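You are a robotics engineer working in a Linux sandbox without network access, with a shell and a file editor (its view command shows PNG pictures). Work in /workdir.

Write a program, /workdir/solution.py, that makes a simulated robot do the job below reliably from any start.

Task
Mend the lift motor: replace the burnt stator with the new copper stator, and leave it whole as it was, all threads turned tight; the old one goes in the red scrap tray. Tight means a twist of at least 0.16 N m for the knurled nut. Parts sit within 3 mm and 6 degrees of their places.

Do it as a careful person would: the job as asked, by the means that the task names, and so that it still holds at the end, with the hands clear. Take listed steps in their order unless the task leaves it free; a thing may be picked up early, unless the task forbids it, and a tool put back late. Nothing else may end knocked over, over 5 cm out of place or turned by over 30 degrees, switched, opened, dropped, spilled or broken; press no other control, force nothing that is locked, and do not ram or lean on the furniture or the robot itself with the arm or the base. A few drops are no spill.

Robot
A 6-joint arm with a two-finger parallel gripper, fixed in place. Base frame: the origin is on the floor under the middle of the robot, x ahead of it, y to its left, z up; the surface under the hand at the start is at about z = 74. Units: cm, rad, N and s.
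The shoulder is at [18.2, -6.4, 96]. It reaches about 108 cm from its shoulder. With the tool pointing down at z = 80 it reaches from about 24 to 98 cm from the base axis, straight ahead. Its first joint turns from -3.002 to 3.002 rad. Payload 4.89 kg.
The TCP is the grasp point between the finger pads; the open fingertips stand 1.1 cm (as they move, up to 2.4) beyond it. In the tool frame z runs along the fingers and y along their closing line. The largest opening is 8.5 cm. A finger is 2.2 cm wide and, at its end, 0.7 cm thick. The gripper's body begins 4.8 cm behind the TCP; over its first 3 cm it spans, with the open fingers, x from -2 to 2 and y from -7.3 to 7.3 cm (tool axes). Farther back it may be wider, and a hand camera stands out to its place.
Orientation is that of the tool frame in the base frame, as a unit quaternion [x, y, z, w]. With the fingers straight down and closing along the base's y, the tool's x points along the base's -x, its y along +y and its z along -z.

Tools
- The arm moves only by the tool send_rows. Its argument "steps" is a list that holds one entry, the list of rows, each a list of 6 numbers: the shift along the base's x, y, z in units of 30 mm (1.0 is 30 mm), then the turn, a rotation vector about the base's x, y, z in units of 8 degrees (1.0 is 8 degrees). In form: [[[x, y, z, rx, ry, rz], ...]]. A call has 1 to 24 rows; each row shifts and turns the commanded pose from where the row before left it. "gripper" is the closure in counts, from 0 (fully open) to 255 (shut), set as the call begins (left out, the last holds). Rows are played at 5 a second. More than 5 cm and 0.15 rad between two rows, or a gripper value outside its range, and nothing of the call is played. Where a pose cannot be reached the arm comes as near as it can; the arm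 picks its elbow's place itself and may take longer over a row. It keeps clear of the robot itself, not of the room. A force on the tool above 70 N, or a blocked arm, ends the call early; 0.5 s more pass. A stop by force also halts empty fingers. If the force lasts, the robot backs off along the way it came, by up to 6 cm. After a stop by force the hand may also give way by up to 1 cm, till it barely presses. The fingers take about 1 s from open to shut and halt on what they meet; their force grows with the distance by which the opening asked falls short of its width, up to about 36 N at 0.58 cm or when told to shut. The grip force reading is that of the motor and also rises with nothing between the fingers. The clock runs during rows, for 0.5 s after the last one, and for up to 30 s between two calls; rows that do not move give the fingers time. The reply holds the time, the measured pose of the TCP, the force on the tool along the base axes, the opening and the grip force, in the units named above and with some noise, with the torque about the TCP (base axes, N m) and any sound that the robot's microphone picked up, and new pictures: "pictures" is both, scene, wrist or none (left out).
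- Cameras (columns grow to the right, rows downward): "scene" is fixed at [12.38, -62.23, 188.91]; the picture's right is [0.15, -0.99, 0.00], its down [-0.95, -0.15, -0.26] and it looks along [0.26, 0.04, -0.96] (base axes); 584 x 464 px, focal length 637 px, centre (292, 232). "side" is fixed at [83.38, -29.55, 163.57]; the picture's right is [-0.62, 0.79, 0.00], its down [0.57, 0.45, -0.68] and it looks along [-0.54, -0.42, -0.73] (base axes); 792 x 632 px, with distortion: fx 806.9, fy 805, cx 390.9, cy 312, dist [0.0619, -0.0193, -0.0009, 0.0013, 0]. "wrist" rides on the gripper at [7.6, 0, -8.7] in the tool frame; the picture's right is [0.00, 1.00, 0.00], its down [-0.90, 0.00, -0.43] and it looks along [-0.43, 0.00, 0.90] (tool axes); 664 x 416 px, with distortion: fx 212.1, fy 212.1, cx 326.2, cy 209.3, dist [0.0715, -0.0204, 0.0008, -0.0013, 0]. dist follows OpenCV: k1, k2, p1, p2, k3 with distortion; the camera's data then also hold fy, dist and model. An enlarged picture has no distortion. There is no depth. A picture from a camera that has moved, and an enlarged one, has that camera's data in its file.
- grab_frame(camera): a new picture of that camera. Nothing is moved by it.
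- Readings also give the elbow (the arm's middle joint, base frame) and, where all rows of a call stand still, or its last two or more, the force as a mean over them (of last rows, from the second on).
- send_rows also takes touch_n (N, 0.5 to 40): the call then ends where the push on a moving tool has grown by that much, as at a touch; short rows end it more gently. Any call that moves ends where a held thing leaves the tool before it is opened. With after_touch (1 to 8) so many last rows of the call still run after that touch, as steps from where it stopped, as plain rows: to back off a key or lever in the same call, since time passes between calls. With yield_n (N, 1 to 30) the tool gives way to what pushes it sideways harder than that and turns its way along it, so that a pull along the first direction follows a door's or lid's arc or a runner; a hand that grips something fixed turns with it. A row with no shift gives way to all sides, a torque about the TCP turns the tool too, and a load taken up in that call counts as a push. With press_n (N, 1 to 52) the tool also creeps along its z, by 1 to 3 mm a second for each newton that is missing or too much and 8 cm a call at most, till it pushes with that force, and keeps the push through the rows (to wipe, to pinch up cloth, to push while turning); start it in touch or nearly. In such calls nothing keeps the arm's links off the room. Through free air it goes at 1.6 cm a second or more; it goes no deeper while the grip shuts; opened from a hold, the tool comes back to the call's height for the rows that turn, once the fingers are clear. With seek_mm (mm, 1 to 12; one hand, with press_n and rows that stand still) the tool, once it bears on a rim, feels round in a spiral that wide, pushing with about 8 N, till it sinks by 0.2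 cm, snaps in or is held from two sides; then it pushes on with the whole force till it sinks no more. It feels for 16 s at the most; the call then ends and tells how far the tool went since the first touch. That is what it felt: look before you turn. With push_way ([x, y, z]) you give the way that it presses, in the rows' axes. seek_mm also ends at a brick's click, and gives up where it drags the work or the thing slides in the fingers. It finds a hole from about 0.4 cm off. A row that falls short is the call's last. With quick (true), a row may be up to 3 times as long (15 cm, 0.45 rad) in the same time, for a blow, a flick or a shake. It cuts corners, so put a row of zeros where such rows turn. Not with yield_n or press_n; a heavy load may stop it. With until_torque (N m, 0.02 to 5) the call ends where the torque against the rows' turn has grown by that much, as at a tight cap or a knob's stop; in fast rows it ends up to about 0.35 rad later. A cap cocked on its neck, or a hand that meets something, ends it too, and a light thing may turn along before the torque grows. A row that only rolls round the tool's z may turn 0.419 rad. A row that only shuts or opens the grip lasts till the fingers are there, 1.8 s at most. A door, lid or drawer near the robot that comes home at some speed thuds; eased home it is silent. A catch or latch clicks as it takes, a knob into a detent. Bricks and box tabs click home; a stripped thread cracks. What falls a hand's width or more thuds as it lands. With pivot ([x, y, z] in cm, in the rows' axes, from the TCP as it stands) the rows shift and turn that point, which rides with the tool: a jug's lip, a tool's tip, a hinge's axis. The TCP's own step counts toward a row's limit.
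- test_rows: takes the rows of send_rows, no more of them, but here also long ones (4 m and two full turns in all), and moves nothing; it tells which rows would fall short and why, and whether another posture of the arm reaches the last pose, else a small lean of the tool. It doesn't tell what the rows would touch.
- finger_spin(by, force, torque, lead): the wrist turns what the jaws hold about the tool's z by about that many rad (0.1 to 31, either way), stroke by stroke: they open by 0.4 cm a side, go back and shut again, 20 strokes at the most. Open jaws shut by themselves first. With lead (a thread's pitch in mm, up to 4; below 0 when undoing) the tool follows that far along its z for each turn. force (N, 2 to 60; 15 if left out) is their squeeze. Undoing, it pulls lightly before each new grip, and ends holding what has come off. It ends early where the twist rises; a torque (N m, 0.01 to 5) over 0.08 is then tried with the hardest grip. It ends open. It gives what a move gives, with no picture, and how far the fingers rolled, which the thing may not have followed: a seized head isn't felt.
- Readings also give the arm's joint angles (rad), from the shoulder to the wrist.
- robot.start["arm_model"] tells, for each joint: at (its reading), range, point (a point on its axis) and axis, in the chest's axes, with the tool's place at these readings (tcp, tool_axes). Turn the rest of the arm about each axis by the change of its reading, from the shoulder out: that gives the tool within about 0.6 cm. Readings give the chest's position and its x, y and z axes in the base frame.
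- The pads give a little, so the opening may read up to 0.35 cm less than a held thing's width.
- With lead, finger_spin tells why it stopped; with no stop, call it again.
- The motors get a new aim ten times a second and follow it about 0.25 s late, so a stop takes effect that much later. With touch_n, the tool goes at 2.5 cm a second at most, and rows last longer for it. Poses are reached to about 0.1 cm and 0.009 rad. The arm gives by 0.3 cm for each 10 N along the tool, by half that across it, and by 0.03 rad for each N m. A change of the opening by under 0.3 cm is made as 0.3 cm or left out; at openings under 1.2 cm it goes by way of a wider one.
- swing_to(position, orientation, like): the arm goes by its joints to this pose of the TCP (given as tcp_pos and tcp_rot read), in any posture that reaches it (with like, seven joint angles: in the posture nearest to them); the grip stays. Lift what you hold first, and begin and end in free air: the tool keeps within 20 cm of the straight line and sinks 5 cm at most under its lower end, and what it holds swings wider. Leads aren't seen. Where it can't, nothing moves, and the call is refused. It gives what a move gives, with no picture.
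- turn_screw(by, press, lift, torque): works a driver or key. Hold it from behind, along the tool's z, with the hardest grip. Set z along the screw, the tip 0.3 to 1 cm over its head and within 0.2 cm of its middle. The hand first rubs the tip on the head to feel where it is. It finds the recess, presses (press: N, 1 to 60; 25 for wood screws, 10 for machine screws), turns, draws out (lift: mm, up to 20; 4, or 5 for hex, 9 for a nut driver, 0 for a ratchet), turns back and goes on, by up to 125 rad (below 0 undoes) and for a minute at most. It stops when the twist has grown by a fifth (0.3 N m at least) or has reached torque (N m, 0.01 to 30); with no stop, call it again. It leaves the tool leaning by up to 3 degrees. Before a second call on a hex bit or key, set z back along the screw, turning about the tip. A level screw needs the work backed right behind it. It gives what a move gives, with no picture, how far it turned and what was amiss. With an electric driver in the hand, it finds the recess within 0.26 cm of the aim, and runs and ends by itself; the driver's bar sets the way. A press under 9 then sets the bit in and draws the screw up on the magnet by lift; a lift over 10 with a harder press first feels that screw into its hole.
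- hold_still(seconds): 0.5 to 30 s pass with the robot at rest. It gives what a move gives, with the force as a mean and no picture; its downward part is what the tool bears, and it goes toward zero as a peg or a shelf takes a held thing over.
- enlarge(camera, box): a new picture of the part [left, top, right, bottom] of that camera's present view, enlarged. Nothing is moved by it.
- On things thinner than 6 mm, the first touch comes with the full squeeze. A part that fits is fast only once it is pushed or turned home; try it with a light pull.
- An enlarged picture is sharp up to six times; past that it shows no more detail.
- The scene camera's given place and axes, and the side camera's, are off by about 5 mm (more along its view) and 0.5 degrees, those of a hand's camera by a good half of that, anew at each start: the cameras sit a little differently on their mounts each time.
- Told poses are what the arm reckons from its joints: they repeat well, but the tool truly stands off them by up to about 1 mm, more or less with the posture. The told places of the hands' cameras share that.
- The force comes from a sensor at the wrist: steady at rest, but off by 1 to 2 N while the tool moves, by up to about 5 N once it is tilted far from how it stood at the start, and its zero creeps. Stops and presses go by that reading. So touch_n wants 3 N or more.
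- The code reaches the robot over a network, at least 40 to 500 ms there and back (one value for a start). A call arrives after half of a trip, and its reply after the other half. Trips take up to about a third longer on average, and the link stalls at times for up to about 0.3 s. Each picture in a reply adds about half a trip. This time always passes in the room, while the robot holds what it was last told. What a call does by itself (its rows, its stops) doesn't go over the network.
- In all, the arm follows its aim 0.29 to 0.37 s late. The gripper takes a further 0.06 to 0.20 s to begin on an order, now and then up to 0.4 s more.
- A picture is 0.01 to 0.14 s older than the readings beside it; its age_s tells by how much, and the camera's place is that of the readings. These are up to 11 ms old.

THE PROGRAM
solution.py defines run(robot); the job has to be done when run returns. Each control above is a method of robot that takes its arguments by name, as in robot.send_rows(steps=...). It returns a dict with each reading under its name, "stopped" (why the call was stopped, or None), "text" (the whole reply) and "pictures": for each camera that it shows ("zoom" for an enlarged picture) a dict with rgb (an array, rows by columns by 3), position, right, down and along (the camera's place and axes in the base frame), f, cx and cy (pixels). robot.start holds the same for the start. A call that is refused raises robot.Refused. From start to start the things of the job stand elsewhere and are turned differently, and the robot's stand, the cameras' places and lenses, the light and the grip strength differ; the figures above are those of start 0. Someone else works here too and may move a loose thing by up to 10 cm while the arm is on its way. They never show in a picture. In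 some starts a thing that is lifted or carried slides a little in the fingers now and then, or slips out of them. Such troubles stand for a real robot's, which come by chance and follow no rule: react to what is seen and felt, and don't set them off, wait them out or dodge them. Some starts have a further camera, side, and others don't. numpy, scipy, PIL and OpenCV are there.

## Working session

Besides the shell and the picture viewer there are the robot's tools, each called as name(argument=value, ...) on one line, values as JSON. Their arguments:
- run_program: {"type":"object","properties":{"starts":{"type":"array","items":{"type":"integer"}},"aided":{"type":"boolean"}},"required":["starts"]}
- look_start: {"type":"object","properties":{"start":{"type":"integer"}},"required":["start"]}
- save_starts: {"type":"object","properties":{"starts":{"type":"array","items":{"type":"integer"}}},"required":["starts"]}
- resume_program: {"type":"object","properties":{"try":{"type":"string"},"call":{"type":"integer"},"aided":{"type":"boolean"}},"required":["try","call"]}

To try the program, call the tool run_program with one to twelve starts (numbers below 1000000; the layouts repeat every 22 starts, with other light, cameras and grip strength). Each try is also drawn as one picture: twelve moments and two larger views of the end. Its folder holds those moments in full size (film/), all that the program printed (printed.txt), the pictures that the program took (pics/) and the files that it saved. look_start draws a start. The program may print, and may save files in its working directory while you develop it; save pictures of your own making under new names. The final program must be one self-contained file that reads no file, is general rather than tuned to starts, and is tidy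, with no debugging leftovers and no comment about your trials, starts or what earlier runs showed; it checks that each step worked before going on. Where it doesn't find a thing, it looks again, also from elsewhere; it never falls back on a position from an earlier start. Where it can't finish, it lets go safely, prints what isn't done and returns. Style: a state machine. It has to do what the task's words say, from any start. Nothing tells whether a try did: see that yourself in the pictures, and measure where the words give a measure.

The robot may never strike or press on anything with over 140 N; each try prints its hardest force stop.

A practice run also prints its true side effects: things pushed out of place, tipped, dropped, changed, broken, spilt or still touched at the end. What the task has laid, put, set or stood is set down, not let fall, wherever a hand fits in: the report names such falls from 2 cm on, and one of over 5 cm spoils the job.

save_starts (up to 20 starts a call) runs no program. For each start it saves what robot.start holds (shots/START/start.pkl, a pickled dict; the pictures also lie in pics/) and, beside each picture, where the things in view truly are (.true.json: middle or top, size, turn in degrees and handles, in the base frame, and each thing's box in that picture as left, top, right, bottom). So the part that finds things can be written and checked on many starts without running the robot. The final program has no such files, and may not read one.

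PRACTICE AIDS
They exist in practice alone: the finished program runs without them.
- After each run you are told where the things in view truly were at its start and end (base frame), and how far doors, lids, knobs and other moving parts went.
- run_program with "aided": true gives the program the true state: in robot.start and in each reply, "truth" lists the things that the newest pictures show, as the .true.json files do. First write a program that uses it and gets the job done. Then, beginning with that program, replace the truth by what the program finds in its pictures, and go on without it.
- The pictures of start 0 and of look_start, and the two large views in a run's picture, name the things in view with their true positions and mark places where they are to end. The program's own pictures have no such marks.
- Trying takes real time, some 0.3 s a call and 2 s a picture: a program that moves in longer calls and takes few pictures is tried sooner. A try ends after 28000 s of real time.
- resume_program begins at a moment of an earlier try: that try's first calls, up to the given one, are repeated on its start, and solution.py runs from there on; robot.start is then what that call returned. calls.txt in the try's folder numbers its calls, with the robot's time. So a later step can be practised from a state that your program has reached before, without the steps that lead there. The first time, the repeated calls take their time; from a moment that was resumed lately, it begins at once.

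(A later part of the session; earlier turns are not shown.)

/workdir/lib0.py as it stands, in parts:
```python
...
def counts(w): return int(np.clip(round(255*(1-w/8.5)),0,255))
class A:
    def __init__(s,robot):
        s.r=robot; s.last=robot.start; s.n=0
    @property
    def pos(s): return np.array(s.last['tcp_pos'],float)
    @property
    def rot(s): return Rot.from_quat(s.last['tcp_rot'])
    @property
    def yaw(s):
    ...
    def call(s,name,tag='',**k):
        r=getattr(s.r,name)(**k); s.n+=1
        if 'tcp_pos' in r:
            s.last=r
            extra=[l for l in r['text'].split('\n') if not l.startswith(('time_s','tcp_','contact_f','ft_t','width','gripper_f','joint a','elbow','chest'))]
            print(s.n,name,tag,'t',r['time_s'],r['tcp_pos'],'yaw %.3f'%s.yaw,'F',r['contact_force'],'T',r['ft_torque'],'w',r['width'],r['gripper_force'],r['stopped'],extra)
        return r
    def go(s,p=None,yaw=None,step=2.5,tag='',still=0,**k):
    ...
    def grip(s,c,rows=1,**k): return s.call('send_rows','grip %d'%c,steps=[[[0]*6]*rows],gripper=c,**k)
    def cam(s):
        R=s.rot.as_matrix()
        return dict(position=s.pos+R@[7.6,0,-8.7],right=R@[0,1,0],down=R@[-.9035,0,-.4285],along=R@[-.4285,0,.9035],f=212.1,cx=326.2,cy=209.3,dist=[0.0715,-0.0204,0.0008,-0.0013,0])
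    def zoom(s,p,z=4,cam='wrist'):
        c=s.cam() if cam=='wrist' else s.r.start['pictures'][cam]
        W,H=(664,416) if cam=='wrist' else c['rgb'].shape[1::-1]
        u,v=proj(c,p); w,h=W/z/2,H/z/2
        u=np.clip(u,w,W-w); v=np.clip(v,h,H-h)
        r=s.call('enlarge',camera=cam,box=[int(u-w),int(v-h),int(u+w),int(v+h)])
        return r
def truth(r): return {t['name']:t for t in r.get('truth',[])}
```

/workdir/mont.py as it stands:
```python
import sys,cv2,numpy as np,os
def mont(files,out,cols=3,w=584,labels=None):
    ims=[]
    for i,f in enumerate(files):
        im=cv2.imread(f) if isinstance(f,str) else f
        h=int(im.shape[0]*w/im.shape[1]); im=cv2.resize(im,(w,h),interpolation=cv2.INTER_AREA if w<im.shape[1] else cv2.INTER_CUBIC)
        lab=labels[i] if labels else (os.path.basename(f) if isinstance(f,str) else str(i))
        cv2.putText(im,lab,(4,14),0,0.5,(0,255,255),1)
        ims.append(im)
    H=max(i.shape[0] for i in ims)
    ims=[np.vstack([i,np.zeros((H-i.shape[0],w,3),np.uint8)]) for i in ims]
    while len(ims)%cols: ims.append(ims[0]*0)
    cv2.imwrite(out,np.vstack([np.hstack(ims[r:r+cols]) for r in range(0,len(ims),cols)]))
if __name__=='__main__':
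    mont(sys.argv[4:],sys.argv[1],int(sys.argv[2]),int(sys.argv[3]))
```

View /workdir/m.png

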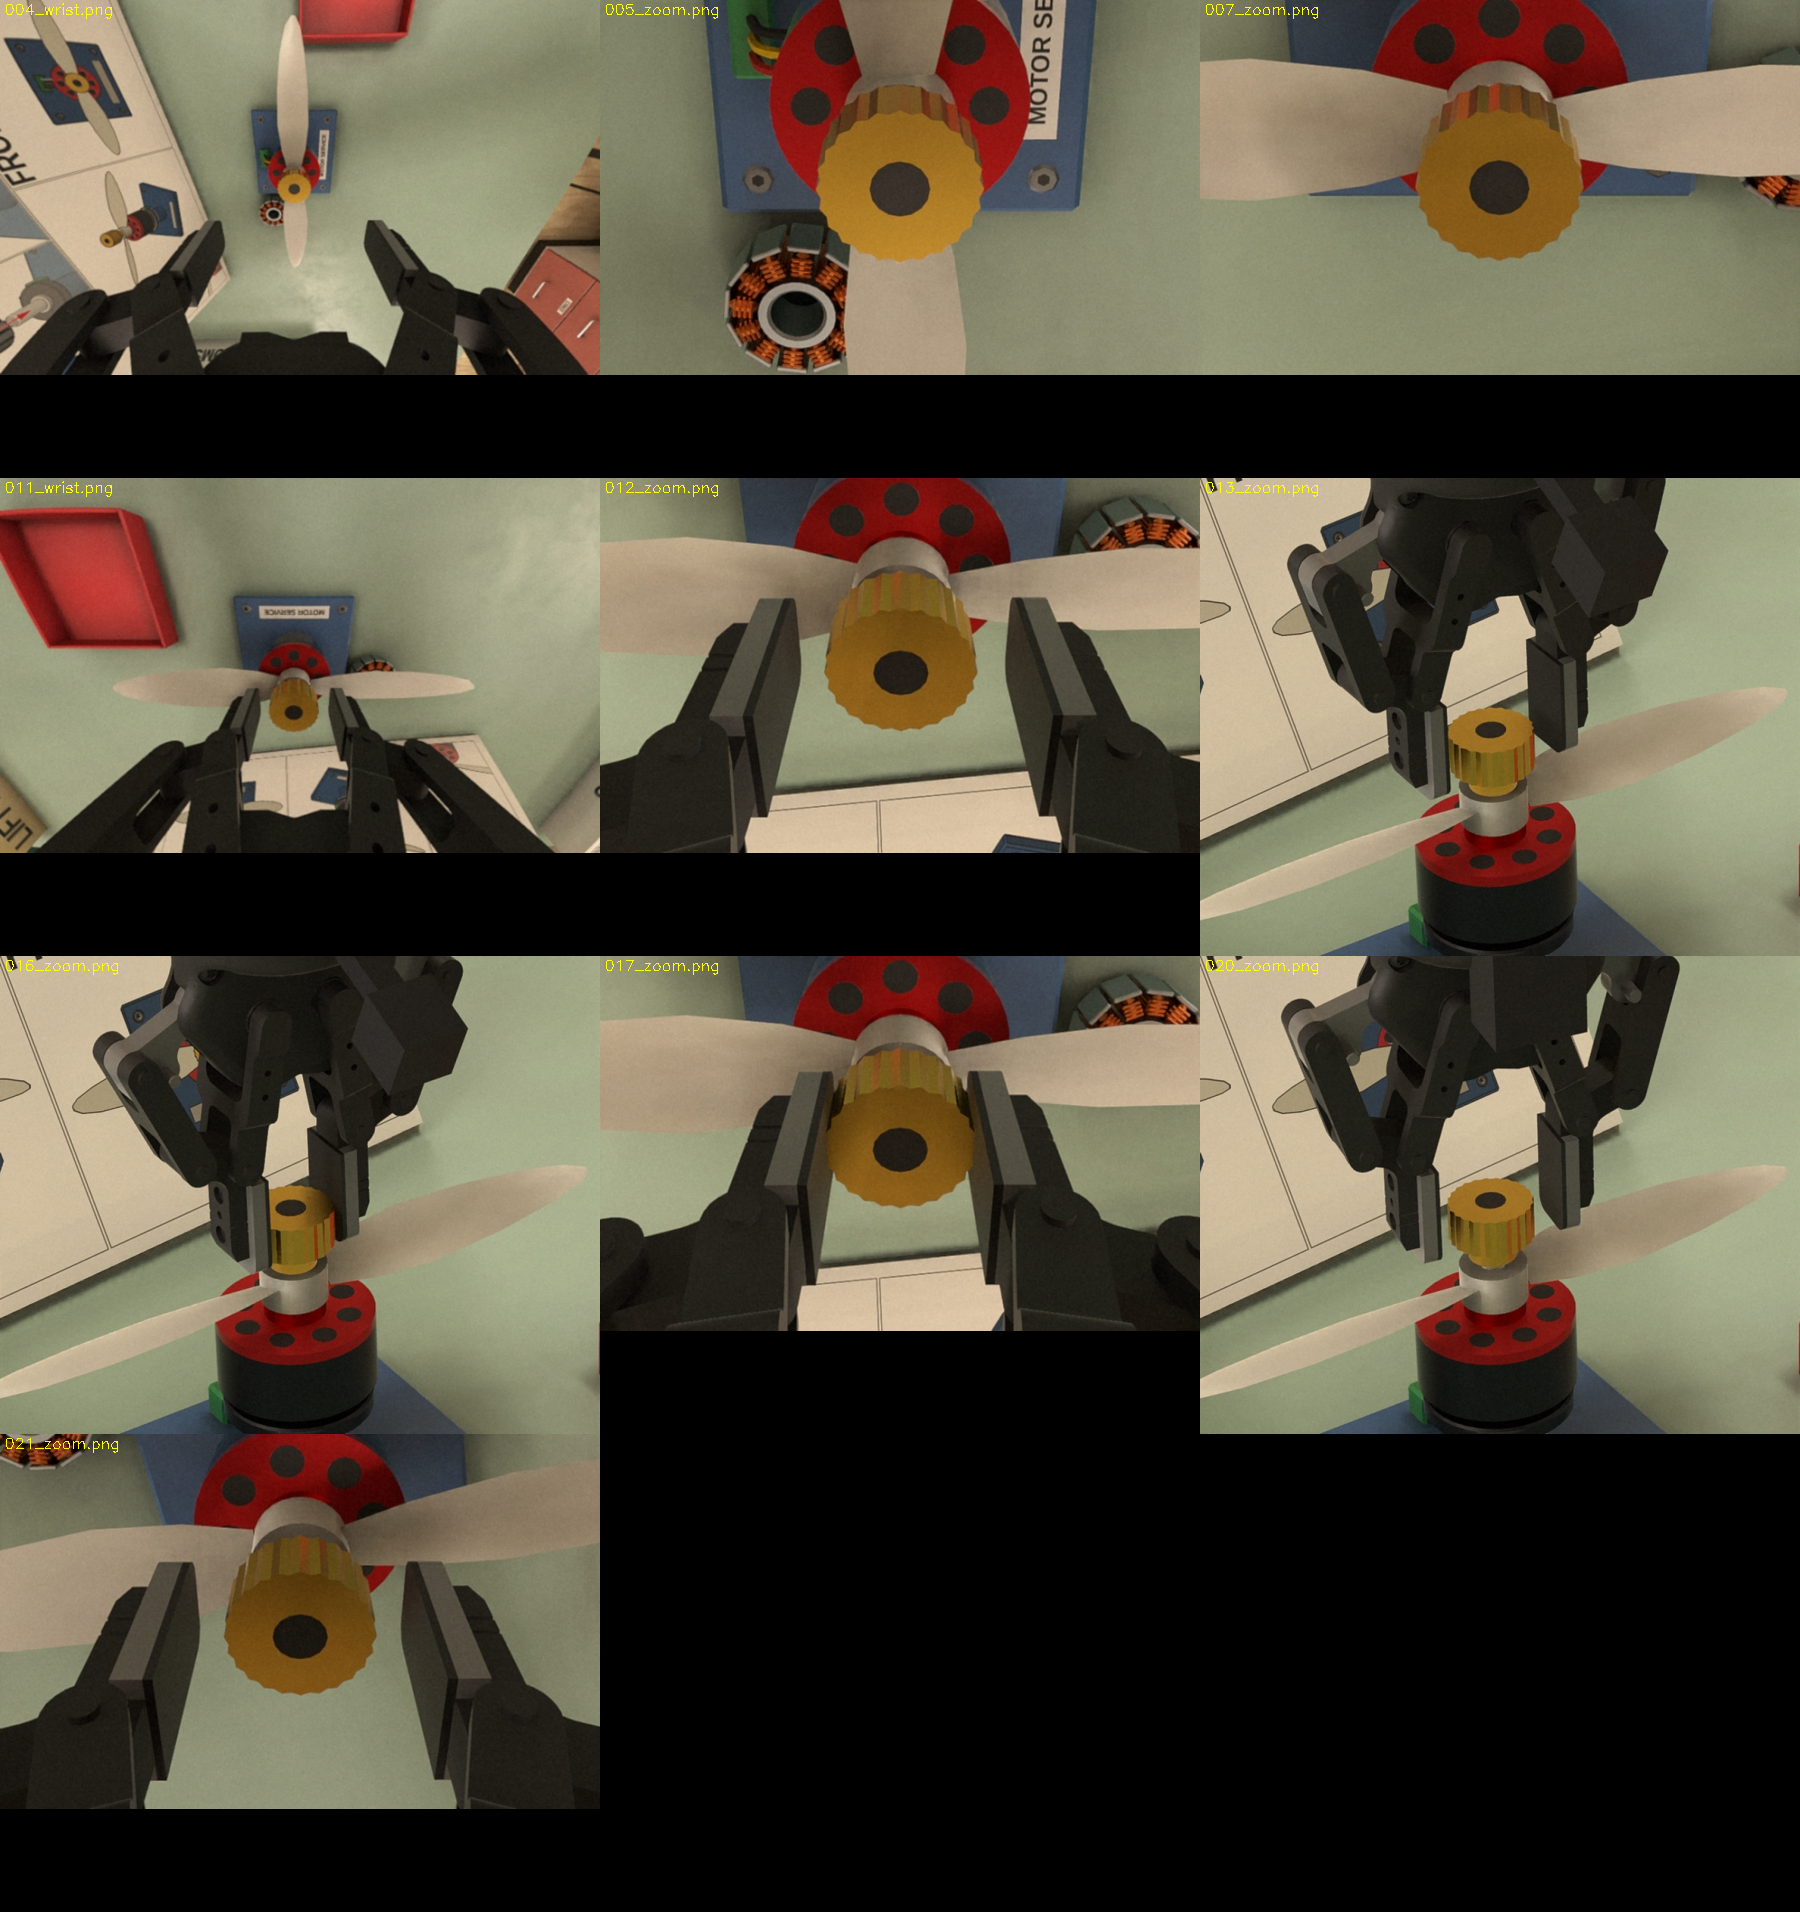

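```bash
cd /workdir; cat > e2.py <<'E'
def show(r,n): 
    t=truth(r).get(n); print('    TRUTH',n,t and (t['centre'],t['yaw'],t['tilt']))
def run(robot):
    a=A(robot)
    a.call('hold_still',seconds=0.5)
    m=np.array([43,-75.5,85.8])
    for i in range(4):
        r=a.call('finger_spin',by=-31,force=25,torque=0.6,lead=-1.25)
        r2=a.zoom(m,3); show(r2,'knurled nut')
        if r['width']<3.5: break
    print(r['text'])
    a.go([a.pos[0],a.pos[1],92],step=1)
    r2=a.zoom(m,3); show(r2,'knurled nut')
E
sed -i 's/^class A:/class A:/; s/s.r=robot; s.last=robot.start; s.n=0/s.r=robot; s.last=robot.start; s.n=0/' lib0.py
cat lib0.py e2.py > solution.py; cat runs/004_start12/calls.txt | tail -4
```

```text
14 19.1 s enlarge
15 90.3 s finger_spin
16 90.5 s enlarge
17 90.8 s enlarge
```

resume_program(try="runs/004_start12", call=15, aided=true)

```text
start 12: the program ran to its end; ended at 223 s after 7 calls; force stops 0; side effects: mo nut is still touched; picture: runs/005_start12/film.png
truly, at the start (base frame, cm): copper stator middle [52.0, -78.8, 75.0], turned 82.0 degrees; motor bell middle [43.0, -75.5, 80.5], turned 180.0 degrees; lift propeller middle [43.0, -75.5, 82.9], turned 180.0 degrees; knurled nut middle [43.0, -75.5, 84.7], turned 180.0 degrees; red scrap tray top [24.7, -69.5, 74.4], turned -180.0 degrees
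truly, at the end (base frame, cm): copper stator middle [52.0, -78.8, 75.0], turned 82.0 degrees; motor bell middle [43.0, -75.5, 80.5], turned 180.0 degrees; lift propeller middle [43.0, -75.5, 82.9], turned 180.0 degrees; knurled nut middle [43.0, -75.5, 89.9], turned -10.0 degrees; red scrap tray top [24.7, -69.5, 74.4], turned -180.0 degrees; scrap tray middle [24.7, -69.5, 75.2], turned -180.0 degrees; leaflet middle [48.0, -100.3, 87.3], turned -172.0 degrees
1 hold_still  t 91.5 [43.0, -75.49, 86.94] yaw 1.398 F [0.0, -0.1, 0.1] T [0.0, 0.0, 0.01] w 4.5 0.1 None ['mean force: [0.16, -0.1, 0.2]']
2 finger_spin  t 157.0 [43.02, -75.45, 87.33] yaw 1.405 F [0.0, -0.3, 0.4] T [0.05, -0.01, 0.01] w 4.5 0.0 None ['mean force: [-0.08, 0.0, 0.01]', 'fingers rolled: -12.566', 'strokes: 5']
    TRUTH knurled nut ([43.0, -75.5, 85.3], -9.0, 0)
4 finger_spin  t 220.8 [43.02, -75.51, 88.18] yaw 1.394 F [-0.1, 0.0, -0.2] T [0.0, -0.02, 0.0] w 3.01 43.0 it has come off its thread and is still held ['fingers rolled: -12.566', 'strokes: 5', 'stopped: it has come off its thread and is still held']
    TRUTH knurled nut ([43.0, -75.6, 86.1], -10.0, 1)
time_s: 220.8
tcp_pos: [43.02, -75.51, 88.18]
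tcp_rot: [-0.642, 0.767, 0.002, -0.002]
contact_force: [-0.1, 0.0, -0.2]
ft_torque: [0.0, -0.02, 0.0]
width: 3.01
gripper_force: 43.0
joint angles: [-1.274, 0.956, 0.0, 0.82, 1.775, 1.574, -2.669]
elbow: [16.79, -33.0, 120.51]
chest position: [0.02, -0.0, 96.01]
chest axes: [[1.0, 0.0, 0.0], [0.0, 1.0, 0.0], [0.0, 0.0, 1.0]]
fingers rolled: -12.566
strokes: 5
stopped: it has come off its thread and is still held
6 send_rows  t 223.1 [43.01, -75.47, 92.03] yaw 1.394 F [-0.2, 0.0, -0.2] T [-0.01, -0.05, 0.01] w 3.01 42.5 None ["joints allow a turn about the tool's z of: [5.585, -0.349]"]
    TRUTH knurled nut ([43.0, -75.5, 89.9], -10.0, 1)
```

```bash
cd /workdir; cat >> lib0.py <<'E'
def show(r,*ns): 
    for n in ns:
        t=truth(r).get(n); print('    TRUTH',n,t and (t['centre'],t['size'],t['yaw'],t['tilt']))
E
cat > e3.py <<'E'
def run(robot):
    a=A(robot)
    a.call('hold_still',seconds=0.5)
    m=np.array([43,-75.5,85.8]); X,Y=m[:2]
    a.go([X+14,Y+20,92],0); a.go([X+14,Y+20,78.2],0)
    a.go([X+14,Y+20,76],0,step=0.25,touch_n=3)
    a.grip(counts(4.5)); a.go([X+14,Y+20,83],0); r=a.zoom([X+14,Y+20,76],4); show(r,'knurled nut')
    a.go([X+14,Y+20,92],0); a.go([X,Y,92],0); a.zoom([X,Y,83.6],5)
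    a.go([X,Y,84.5],0,step=1.5,touch_n=8); a.grip(255,3); a.zoom([X,Y,83.6],3); a.zoom([X,Y,83.6],6,'side')
    for z in (84.7,85.0,85.5,86.5): a.go([X,Y,z],0,step=0.3,still=2)
    a.go([X,Y,92],0); r=a.zoom([X,Y,87],2); show(r,'lift propeller')
    a.go([X,Y+30,92],0); a.go([X,Y+30,77.5],0); a.go([X,Y+30,75.5],0,step=0.25,touch_n=3)
    a.grip(counts(4.5)); a.go([X,Y+30,83],0); r=a.zoom([X,Y+30,75],3); show(r,'lift propeller')
    a.go([X,Y+30,92],0,gripper=0); a.go([X,Y,92],0); a.zoom([X,Y,83],5); a.zoom([X,Y,82],6,'side')
    a.go([X,Y,81.5],0,step=1.5,touch_n=8); a.grip(255,3); a.zoom([X,Y,82],2)
    for z in (81.7,82.0,82.5,83.5,85): a.go([X,Y,z],0,step=0.3,still=2)
    a.go([X,Y,92],0); r=a.zoom([X,Y,90],2); show(r,'motor bell');a.zoom([X,Y,82],6,'side')
    a.go([X-2,Y+18,92],0); a.go([X-2,Y+18,78],0); a.go([X-2,Y+18,75.5],0,step=0.25,touch_n=3)
    a.grip(0); a.go([X-2,Y+18,85],0); r=a.zoom([X-2,Y+18,77],4); show(r,'motor bell')
    a.go([X-2,Y+18,92],0); a.go([X,Y,92],0); r=a.zoom([X,Y,82],5); print(r['truth'])
E
cat lib0.py e3.py > solution.py; cat runs/005_start12/calls.txt | tail -4
```

```text
19 220.8 s finger_spin
20 221.0 s enlarge
21 223.1 s send_rows
22 223.2 s enlarge
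```

resume_program(try="runs/005_start12", call=21, aided=true)

```text
start 12: the program crashed; ended at 245 s after 13 calls; force stops 0; side effects: mo prop is still touched; picture: runs/006_start12/film.png
truly, at the start (base frame, cm): copper stator middle [52.0, -78.8, 75.0], turned 82.0 degrees; motor bell middle [43.0, -75.5, 80.5], turned 180.0 degrees; lift propeller middle [43.0, -75.5, 82.9], turned 180.0 degrees; knurled nut middle [43.0, -75.5, 84.7], turned 180.0 degrees; red scrap tray top [24.7, -69.5, 74.4], turned -180.0 degrees
truly, at the end (base frame, cm): copper stator middle [52.0, -78.8, 75.0], turned 82.0 degrees; motor bell middle [43.0, -75.5, 80.5], turned 180.0 degrees; lift propeller middle [43.0, -75.5, 82.9], turned 180.0 degrees; knurled nut middle [56.9, -55.5, 75.1], turned -90.0 degrees; red scrap tray top [24.7, -69.5, 74.4], turned -180.0 degrees; scrap tray middle [24.7, -69.5, 75.2], turned -180.0 degrees; leaflet middle [48.0, -100.3, 87.3], turned -172.0 degrees
, -55.49, 78.2] yaw -0.004 F [0.2, 0.0, 0.2] T [-0.01, 0.03, 0.02] w 3.01 42.7 None ["joints allow a turn about the tool's z of: [4.014, -1.92]"]
4 send_rows  t 231.1 [56.98, -55.49, 77.23] yaw -0.004 F [-0.2, 0.3, 0.5] T [-0.07, -0.05, 0.02] w 3.01 42.6 stopped in row 6: the force on the tool changed by as much as was asked; the commanded pose now lies on the row's line, as far along as the tool got ["joints allow a turn about the tool's z of: [4.014, -1.92]", "stopped in row 6: the force on the tool changed by as much as was asked; the commanded pose now lies on the row's line, as far along as the tool got"]
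5 send_rows grip 120 t 232.5 [56.98, -55.48, 77.23] yaw -0.004 F [-0.1, 0.6, 0.1] T [-0.09, -0.01, 0.02] w 4.5 0.0 None ['mean force: [-0.07, 0.3, 0.29]', "joints allow a turn about the tool's z of: [4.014, -1.92]"]
6 send_rows  t 233.9 [56.97, -55.46, 82.98] yaw 0.006 F [-0.2, 0.2, 0.0] T [-0.04, -0.03, 0.0] w 4.5 0.2 None ["joints allow a turn about the tool's z of: [4.014, -1.92]"]
    TRUTH knurled nut ([56.9, -55.5, 75.1], [3.0, 3.0, 2.2], -90.0, 0)
8 send_rows  t 235.9 [57.02, -55.56, 92.01] yaw -0.004 F [-0.3, 0.0, 0.1] T [-0.01, -0.06, -0.01] w 4.5 0.1 None ["joints allow a turn about the tool's z of: [4.014, -1.92]"]
9 send_rows  t 238.7 [43.0, -75.44, 91.95] yaw -0.004 F [0.1, 0.6, 0.3] T [-0.1, 0.02, 0.01] w 4.5 0.0 None ["joints allow a turn about the tool's z of: [4.189, -1.745]"]
11 send_rows  t 242.8 [43.02, -75.44, 84.58] yaw 0.006 F [0.1, 0.4, 0.1] T [-0.07, 0.0, 0.01] w 4.5 0.0 None ["joints allow a turn about the tool's z of: [4.189, -1.745]"]
12 send_rows grip 255 t 244.8 [43.02, -75.44, 84.58] yaw 0.006 F [-0.1, 0.5, 0.2] T [-0.07, -0.02, 0.01] w 2.39 43.4 None ['mean force: [-0.07, 0.46, 0.4]', "joints allow a turn about the tool's z of: [4.189, -1.745]"]
Traceback (most recent call last):
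  File "solution.py", line 63, in run
    a.go([X,Y,84.5],0,step=1.5,touch_n=8); a.grip(255,3); a.zoom([X,Y,83.6],3); a.zoom([X,Y,83.6],6,'side')
                                                                                ~~~~~~^^^^^^^^^^^^^^^^^^^^^
  File "solution.py", line 45, in zoom
    c=s.cam() if cam=='wrist' else s.r.start['pictures'][cam]
                                   ~~~~~~~~~~~~~~~~~~~~~^^^^^
KeyError: 'side'
```

```bash
cd /workdir; python3 - <<'E'
s=open('lib0.py').read()
s=s.replace("c=s.cam() if cam=='wrist' else s.r.start['pictures'][cam]","if cam!='wrist' and cam not in s.fixed: s.fixed[cam]=s.r.grab_frame(camera=cam)['pictures'][cam]\n        c=s.cam() if cam=='wrist' else s.fixed[cam]")
s=s.replace("s.n=0","s.n=0; s.fixed={}")
s=s.replace("'elbow','chest'))]","'elbow','chest','joints allow','stopped'))]")
s=s.replace("r['stopped'],extra)","(r['stopped'] or '')[:70],*extra)")
s=s.replace("print(s.n,name,tag,","print(s.n,name[:4],tag,")
open('lib0.py','w').write(s)
s=open('e3.py').read().split('\n')
s=s[:4]+["    a.zoom([X,Y,83.6],6,'side')"]+s[9:]
open('e3.py','w').write('\n'.join(s))
E
cat lib0.py e3.py > solution.py; cat e3.py | head -8; cat runs/006_start12/calls.txt | tail -3
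```

```text
def run(robot):
    a=A(robot)
    a.call('hold_still',seconds=0.5)
    m=np.array([43,-75.5,85.8]); X,Y=m[:2]
    a.zoom([X,Y,83.6],6,'side')
    for z in (84.7,85.0,85.5,86.5): a.go([X,Y,z],0,step=0.3,still=2)
    a.go([X,Y,92],0); r=a.zoom([X,Y,87],2); show(r,'lift propeller')
    a.go([X,Y+30,92],0); a.go([X,Y+30,77.5],0); a.go([X,Y+30,75.5],0,step=0.25,touch_n=3)
32 242.8 s send_rows
33 244.8 s send_rows
34 245.0 s enlarge
```

resume_program(try="runs/006_start12", call=33, aided=true)

```text
start 12: the program ran to its end; ended at 304 s after 39 calls; force stops 0; side effects: none; picture: runs/007_start12/film.png
truly, at the start (base frame, cm): copper stator middle [52.0, -78.8, 75.0], turned 82.0 degrees; motor bell middle [43.0, -75.5, 80.5], turned 180.0 degrees; lift propeller middle [43.0, -75.5, 82.9], turned 180.0 degrees; knurled nut middle [43.0, -75.5, 84.7], turned 180.0 degrees; red scrap tray top [24.7, -69.5, 74.4], turned -180.0 degrees
truly, at the end (base frame, cm): copper stator middle [52.0, -78.8, 75.0], turned 82.0 degrees; motor bell middle [40.9, -57.5, 75.7], turned 170.0 degrees; lift propeller middle [43.0, -45.5, 74.7], turned 180.0 degrees; knurled nut middle [56.9, -55.5, 75.1], turned -81.0 degrees; burnt stator middle [43.0, -75.5, 79.6], turned 180.0 degrees; red scrap tray top [24.7, -69.5, 74.4], turned -180.0 degrees; scrap tray middle [24.7, -69.5, 75.2], turned -180.0 degrees; leaflet middle [48.0, -100.3, 87.3], turned -172.0 degrees
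 82.51] yaw 0.002 F [-0.3, 0.5, -1.6] T [-0.07, -0.05, -0.02] w 5.67 41.7  mean force: [-0.16, 0.2, -1.39]
25 send  t 285.6 [43.04, -75.52, 83.5] yaw 0.002 F [0.5, 0.0, -1.1] T [-0.01, 0.06, -0.02] w 5.67 41.8  mean force: [0.17, 0.08, -1.26]
26 send  t 288.0 [42.97, -75.45, 84.97] yaw 0.002 F [0.1, -0.2, -1.2] T [0.01, -0.04, -0.01] w 5.67 41.8  mean force: [0.05, -0.13, -1.21]
27 send  t 289.5 [42.99, -75.51, 92.12] yaw 0.002 F [0.1, 0.3, -1.2] T [-0.04, 0.01, -0.02] w 5.67 40.7 
    TRUTH motor bell ([43.0, -75.5, 91.0], [5.7, 5.7, 3.4], 176.0, 0)
30 send  t 292.6 [41.03, -57.55, 91.88] yaw -0.008 F [-0.2, 0.3, -1.2] T [-0.04, -0.03, 0.02] w 5.61 38.6 
31 send  t 294.6 [40.95, -57.56, 78.0] yaw 0.002 F [0.1, 0.1, -0.8] T [-0.01, 0.01, 0.02] w 5.61 38.7 
32 send  t 296.9 [40.9, -57.49, 76.8] yaw 0.002 F [-0.5, 0.4, 0.5] T [-0.04, -0.09, 0.02] w 5.61 38.8 stopped in row 8: the force on the tool changed by as much as was aske
33 send grip 0 t 298.3 [40.9, -57.49, 76.8] yaw 0.002 F [-0.3, 0.4, -0.1] T [-0.06, -0.05, 0.02] w 8.53 0.1  mean force: [-0.24, 0.24, 0.14]
34 send  t 300.0 [41.05, -57.46, 85.0] yaw 0.002 F [-0.7, 0.1, -0.5] T [-0.03, -0.1, -0.01] w 8.53 0.0 
    TRUTH motor bell ([40.9, -57.5, 75.7], [5.7, 5.7, 3.4], 170.0, 0)
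36 send  t 301.7 [41.02, -57.43, 92.01] yaw 0.002 F [0.2, 0.1, 0.0] T [-0.01, 0.0, -0.02] w 8.53 0.2 
37 send  t 304.1 [42.98, -75.49, 91.95] yaw 0.002 F [0.0, -0.1, -0.1] T [0.01, 0.01, 0.0] w 8.53 0.1 
[{'name': 'copper stator', 'centre': [52.0, -78.8, 75.0], 'size': [4.6, 4.6, 2.0], 'yaw': 82.0, 'tilt': 0, 'foot_top_z': [74.0, 76.0]}, {'name': 'motor bell', 'centre': [40.9, -57.5, 75.7], 'size': [5.7, 5.7, 3.4], 'yaw': 170.0, 'tilt': 0, 'foot_top_z': [74.0, 77.4]}, {'name': 'lift propeller', 'centre': [43.0, -45.5, 74.7], 'size': [25.2, 2.9, 1.4], 'yaw': 180.0, 'tilt': 0, 'foot_top_z': [74.0, 75.4]}, {'name': 'knurled nut', 'centre': [56.9, -55.5, 75.1], 'size': [3.0, 3.0, 2.2], 'yaw': -81.0, 'tilt': 0, 'foot_top_z': [74.0, 76.2]}, {'name': 'burnt stator', 'centre': [43.0, -75.5, 79.6], 'size': [4.6, 4.6, 2.0], 'yaw': 180.0, 'tilt': 0, 'foot_top_z': [78.6, 80.6]}, {'name': 'red scrap tray', 'top': [24.7, -69.5, 74.4], 'size': [10.0, 10.0], 'yaw': -180.0}, {'name': 'scrap tray', 'centre': [24.7, -69.5, 75.2], 'size': [11.0, 11.0, 2.5], 'yaw': -180.0, 'tilt': 0, 'foot_top_z': [74.0, 76.5]}, {'name': 'leaflet', 'centre': [48.0, -100.3, 87.3], 'size': [42.0, 19.3, 26.5], 'yaw': -172.0, 'tilt': 0, 'foot_top_z': [74.0, 100.5]}]
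```

```bash
cd /workdir; cut -c1-170 runs/007_start12/printed.txt | head -24;  python3 mont.py m.png 3 560 $(ls runs/007_start12/pics/*zoom.png | grep -v /000_) $(ls runs/006_start12/pics/*zoom.png | tail -3)
```

```text
1 hold  t 246.0 [43.01, -75.47, 84.55] yaw 0.002 F [0.0, 0.2, 1.2] T [-0.03, 0.02, 0.0] w 2.39 43.2  mean force: [-0.29, 0.35, 0.97]
3 send  t 248.0 [42.99, -75.53, 84.65] yaw 0.002 F [0.4, 1.0, -0.4] T [-0.06, 0.01, 0.01] w 2.39 42.7  mean force: [0.12, 0.58, -0.15]
4 send  t 249.6 [42.99, -75.54, 85.01] yaw 0.002 F [0.2, 0.3, -0.5] T [0.0, -0.01, -0.02] w 2.39 42.7  mean force: [0.37, 0.79, -0.49]
5 send  t 251.3 [42.98, -75.46, 85.47] yaw 0.002 F [-0.3, 0.0, -0.2] T [0.0, -0.06, 0.0] w 2.39 42.9  mean force: [-0.11, -0.07, -0.21]
6 send  t 253.3 [43.09, -75.53, 86.5] yaw 0.002 F [-0.6, 0.4, -0.1] T [-0.05, -0.01, 0.01] w 2.39 43.2  mean force: [-0.41, 0.34, 0.02]
7 send  t 254.7 [42.95, -75.46, 92.02] yaw -0.004 F [-0.1, 0.1, -0.4] T [-0.02, -0.01, 0.0] w 2.39 42.4 
    TRUTH lift propeller ([42.9, -75.5, 90.4], [25.2, 2.9, 1.4], 180.0, 0)
9 send  t 258.2 [42.95, -45.43, 91.98] yaw -0.004 F [-0.5, 0.2, 0.5] T [-0.03, -0.08, 0.01] w 2.39 42.8 
10 send  t 260.3 [43.03, -45.48, 77.57] yaw 0.006 F [-0.2, 0.3, 0.1] T [-0.03, -0.03, 0.01] w 2.39 42.9 
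11 send  t 262.4 [43.0, -45.51, 76.37] yaw 0.006 F [0.0, 0.5, 0.6] T [-0.1, -0.02, 0.02] w 2.39 42.9 stopped in row 8: the force on the tool changed by as much as was ask
12 send grip 120 t 264.1 [43.0, -45.52, 76.38] yaw -0.002 F [-0.6, 0.3, 0.1] T [-0.04, -0.09, 0.01] w 4.5 0.1  mean force: [-0.34, 0.32, 0.26]
13 send  t 265.5 [42.99, -45.47, 83.02] yaw -0.002 F [0.1, 0.3, -0.2] T [-0.05, 0.01, -0.01] w 4.5 0.1 
    TRUTH lift propeller ([43.0, -45.5, 74.7], [25.2, 2.9, 1.4], 180.0, 0)
15 send  t 267.4 [42.99, -45.48, 91.99] yaw -0.002 F [-0.2, 0.5, -0.2] T [-0.08, -0.02, 0.01] w 8.49 0.0 
16 send  t 271.0 [42.99, -75.56, 92.01] yaw 0.006 F [0.0, 0.0, 0.1] T [-0.01, 0.0, 0.01] w 8.49 0.0 
19 send  t 276.5 [43.02, -75.51, 81.56] yaw 0.002 F [-0.1, 0.3, 0.3] T [-0.05, -0.03, 0.03] w 8.49 0.2 
20 send grip 255 t 278.6 [43.03, -75.51, 81.49] yaw 0.002 F [0.0, -0.1, 0.7] T [0.01, -0.02, 0.01] w 5.67 41.6  mean force: [-0.17, 0.05, 0.57]
22 send  t 280.3 [43.02, -75.51, 81.67] yaw 0.002 F [-0.2, 0.1, -0.6] T [-0.03, -0.04, 0.01] w 5.67 41.6  mean force: [-0.26, 0.09, -0.61]
23 send  t 281.9 [42.98, -75.48, 82.02] yaw -0.008 F [0.4, 0.5, -1.3] T [-0.07, 0.02, 0.0] w 5.67 41.6  mean force: [0.57, 0.12, -1.42]
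24 send  t 283.6 [42.96, -75.47, 82.51] yaw 0.002 F [-0.3, 0.5, -1.6] T [-0.07, -0.05, -0.02] w 5.67 41.7  mean force: [-0.16, 0.2, -1.39]
25 send  t 285.6 [43.04, -75.52, 83.5] yaw 0.002 F [0.5, 0.0, -1.1] T [-0.01, 0.06, -0.02] w 5.67 41.8  mean force: [0.17, 0.08, -1.26]
26 send  t 288.0 [42.97, -75.45, 84.97] yaw 0.002 F [0.1, -0.2, -1.2] T [0.01, -0.04, -0.01] w 5.67 41.8  mean force: [0.05, -0.13, -1.21]
27 send  t 289.5 [42.99, -75.51, 92.12] yaw 0.002 F [0.1, 0.3, -1.2] T [-0.04, 0.01, -0.02] w 5.67 40.7 
    TRUTH motor bell ([43.0, -75.5, 91.0], [5.7, 5.7, 3.4], 176.0, 0)
```

View /workdir/m.png

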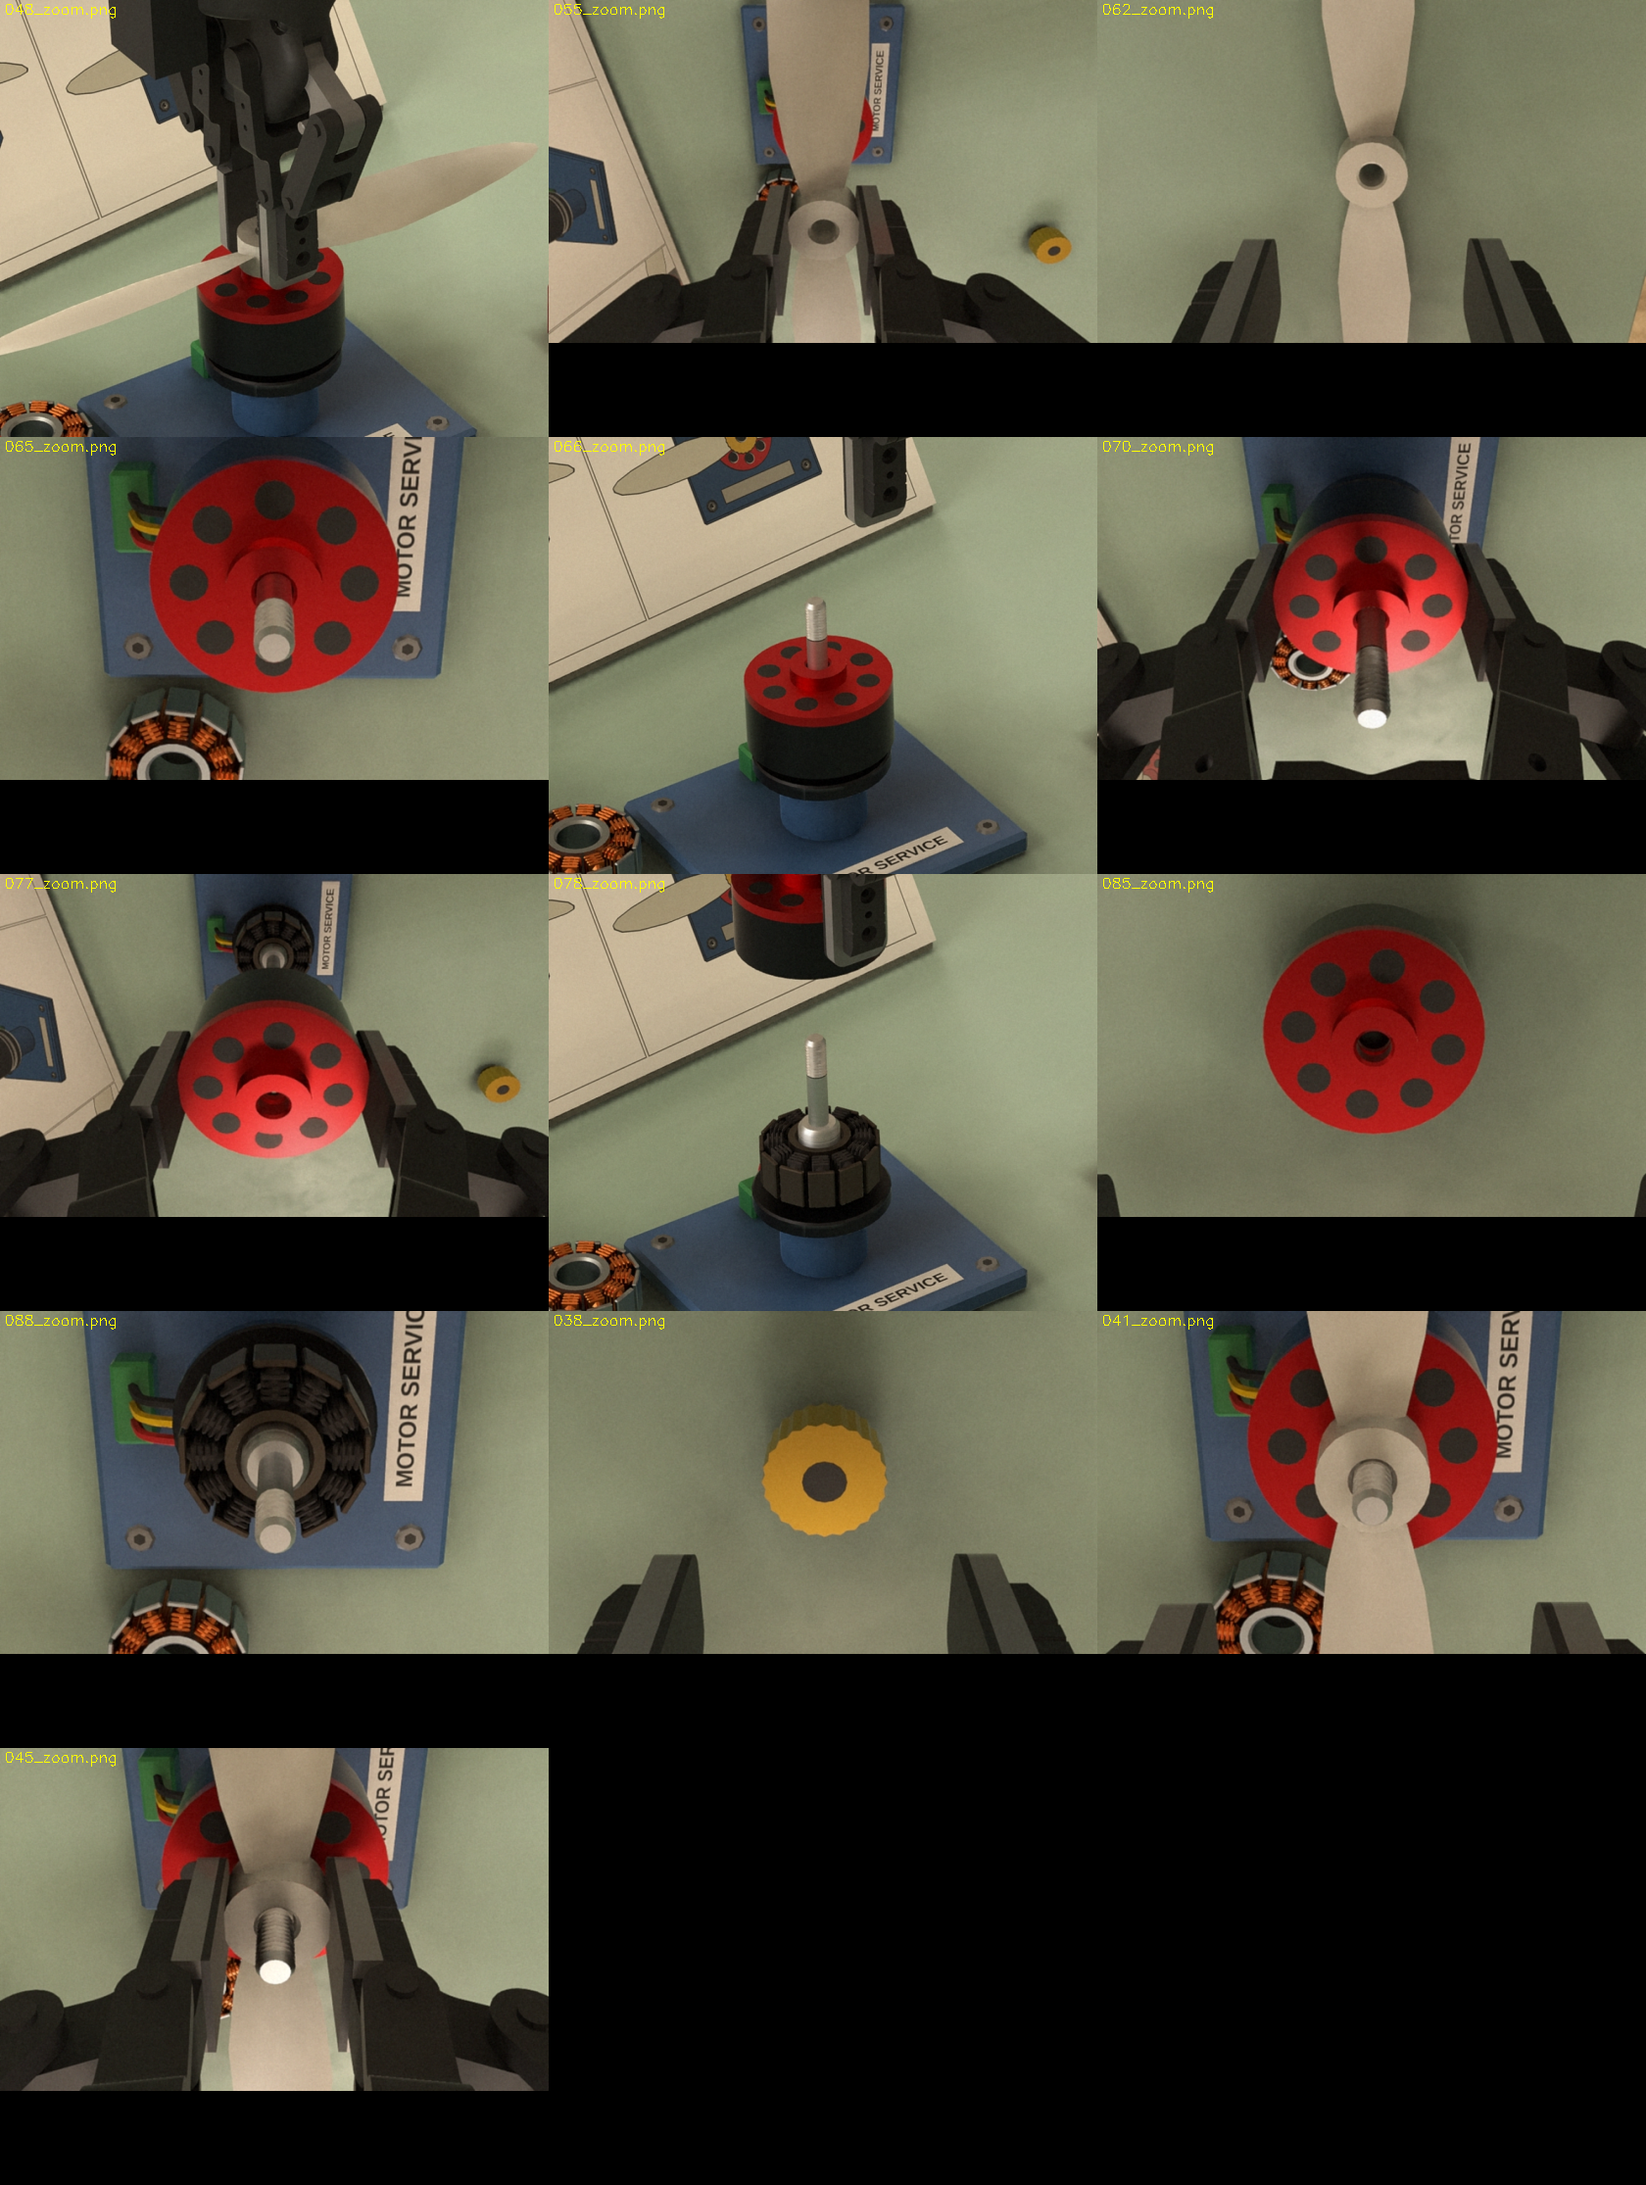

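```bash
cd /workdir; cat > e4.py <<'E'
def run(robot):
    a=A(robot)
    a.call('hold_still',seconds=0.5)
    m=np.array([43,-75.5,85.8]); X,Y=m[:2]
    a.grip(counts(6.5))
    a.go([X,Y,81.3],0,step=1.5,touch_n=8); a.grip(255,3); a.zoom([X,Y,80.6],2)
    for z in (81.6,82.5,84): a.go([X,Y,z],0,step=0.3,still=2)
    a.go([X,Y,91],0); r=a.zoom([X,Y,90],2); show(r,'burnt stator');a.zoom([X,Y,82],6,'side')
    a.go([24.7,-69.5,91],0); a.go([24.7,-69.5,78.5],0); a.go([24.7,-69.5,76],0,step=0.25,touch_n=3)
    a.grip(counts(6)); a.go([24.7,-69.5,92],0); r=a.zoom([24.7,-69.5,76],3); show(r,'burnt stator')
    a.go([X,Y,92],0); a.zoom([X,Y,82],5)
    sx,sy=52.0,-78.8
    yaw=-math.pi+math.atan2(sy-Y,sx-X)
    a.go([sx,sy,92],-1.5,gripper=counts(6.5));a.go([sx,sy,92],yaw+2*math.pi if yaw<-4.1 else yaw); a.go([sx,sy,86]); a.zoom([sx,sy,76],5)
    a.go([sx,sy,76.7],step=1.5,touch_n=8); a.grip(255,3); r=a.zoom([sx,sy,76],2); show(r,'copper stator')
    a.go([sx,sy,91]); r=a.zoom([sx,sy,90.3],3); show(r,'copper stator')
    a.go([X,Y,91],-1.5);a.go([X,Y,91],0); a.go([X,Y,89],0); r=a.zoom([X,Y,88.3],3); show(r,'copper stator')
    a.go([X,Y,80.8],0,step=0.5,touch_n=5); a.go(still=3);r=a.zoom([X,Y,80.6],3); show(r,'copper stator')
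    a.call('send_rows',steps=[[[0]*6]*8],press_n=15);r=a.zoom([X,Y,80.6],3); show(r,'copper stator')
    a.grip(counts(6.5));a.go([X,Y,92],0); r=a.zoom([X,Y,82],5); show(r,'copper stator')
E
cat lib0.py e4.py > solution.py;  cat runs/007_start12/calls.txt | tail -3
```

```text
70 301.7 s send_rows
71 304.1 s send_rows
72 304.3 s enlarge
```

resume_program(try="runs/007_start12", call=71, aided=true)

```text
start 12: the program ran to its end; ended at 371 s after 41 calls; force stops 0; side effects: none; picture: runs/008_start12/film.png
truly, at the start (base frame, cm): copper stator middle [52.0, -78.8, 75.0], turned 82.0 degrees; motor bell middle [43.0, -75.5, 80.5], turned 180.0 degrees; lift propeller middle [43.0, -75.5, 82.9], turned 180.0 degrees; knurled nut middle [43.0, -75.5, 84.7], turned 180.0 degrees; red scrap tray top [24.7, -69.5, 74.4], turned -180.0 degrees
truly, at the end (base frame, cm): copper stator middle [42.9, -75.5, 79.6], turned -150.0 degrees; motor bell middle [40.9, -57.5, 75.7], turned 180.0 degrees; lift propeller middle [43.0, -45.5, 74.7], turned 178.0 degrees; knurled nut middle [56.9, -55.5, 75.1], turned -81.0 degrees; burnt stator middle [24.7, -69.5, 75.4], turned 180.0 degrees; red scrap tray top [24.7, -69.5, 74.4], turned -180.0 degrees; scrap tray middle [24.7, -69.5, 75.2], turned -180.0 degrees; leaflet middle [48.0, -100.3, 87.3], turned -172.0 degrees
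0.73, -78.35, 92.1] yaw -1.303 F [-0.5, -0.1, -0.1] T [0.02, -0.08, 0.0] w 6.51 0.2  out of reach, approached as far as the arm can: row 10 (row 10: joint 3 at its end (1 is at the shoulder); short by 0.5 cm and 0.07 rad)
21 send  t 340.7 [51.13, -78.29, 91.91] yaw -2.253 F [-0.2, -0.3, -0.2] T [0.03, -0.03, 0.0] w 6.51 0.2  out of reach, approached as far as the arm can: row 8 (row 8: joint 3 at its end (1 is at the shoulder); short by 0.3 cm and 0.14 rad)
22 send  t 342.1 [51.99, -78.79, 86.01] yaw -2.253 F [-0.3, -0.1, 0.2] T [0.0, -0.06, 0.0] w 6.51 0.1 
24 send  t 346.9 [52.02, -78.81, 76.73] yaw -2.253 F [-0.6, 0.2, 0.1] T [0.02, -0.08, -0.01] w 6.51 0.1 
25 send grip 255 t 349.0 [51.98, -78.84, 77.04] yaw -2.253 F [-0.1, 0.7, 5.3] T [0.02, 0.07, -0.01] w 4.56 41.9  mean force: [-0.82, 0.63, 4.51]
    TRUTH copper stator ([52.0, -78.8, 75.0], [4.6, 4.6, 2.0], 81.0, 0)
27 send  t 351.3 [51.91, -78.64, 88.34] yaw -2.253 F [-0.3, -0.5, -2.0] T [0.07, -0.06, 0.01] w 4.56 41.8  out of reach, approached as far as the arm can: row 6 (row 6: joint 3 at its end (1 is at the shoulder); short by 2.4 cm and 0.0 rad)
    TRUTH copper stator ([51.9, -78.6, 86.3], [4.6, 4.6, 2.0], 81.0, 0)
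29 send  t 353.6 [43.05, -75.51, 90.97] yaw -1.501 F [0.2, -0.7, -0.6] T [0.11, 0.02, 0.0] w 4.56 41.5 
30 send  t 356.6 [43.08, -75.54, 90.95] yaw 0.002 F [0.2, 0.0, -1.5] T [0.0, 0.03, 0.0] w 4.56 41.9 
31 send  t 357.6 [43.0, -75.53, 89.03] yaw -0.000 F [-0.2, -0.2, -1.5] T [0.01, -0.02, 0.01] w 4.56 42.1 
    TRUTH copper stator ([42.8, -75.5, 87.0], [4.6, 4.6, 2.0], -150.0, 0)
33 send  t 362.1 [43.07, -75.47, 81.63] yaw -0.000 F [0.6, -0.6, 1.0] T [0.02, -0.08, 0.02] w 4.56 42.0 stopped in row 17: the force on the tool changed by as much as was ask
34 send  t 363.7 [43.07, -75.47, 81.63] yaw 0.002 F [2.0, -1.6, -0.1] T [-0.05, -0.05, 0.02] w 4.56 41.7  mean force: [2.16, -1.78, 0.09]
    TRUTH copper stator ([42.9, -75.5, 79.6], [4.6, 4.6, 2.0], -150.0, 0)
36 send  t 366.4 [43.07, -75.46, 81.61] yaw 0.002 F [1.0, 1.0, 13.7] T [0.17, -0.03, 0.02] w 4.56 42.6  mean force: [1.13, 1.4, 11.74]
    TRUTH copper stator ([42.9, -75.5, 79.6], [4.6, 4.6, 2.0], -150.0, 0)
38 send grip 60 t 369.0 [43.07, -75.46, 81.6] yaw 0.002 F [-0.2, -0.3, 0.2] T [0.03, -0.04, 0.02] w 6.51 0.0  mean force: [-0.34, -0.14, 0.29]
39 send  t 370.8 [42.96, -75.52, 91.22] yaw 0.000 F [0.2, -0.3, -0.4] T [0.03, 0.02, 0.0] w 6.51 0.0 
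    TRUTH copper stator ([42.9, -75.5, 79.6], [4.6, 4.6, 2.0], -150.0, 0)
```

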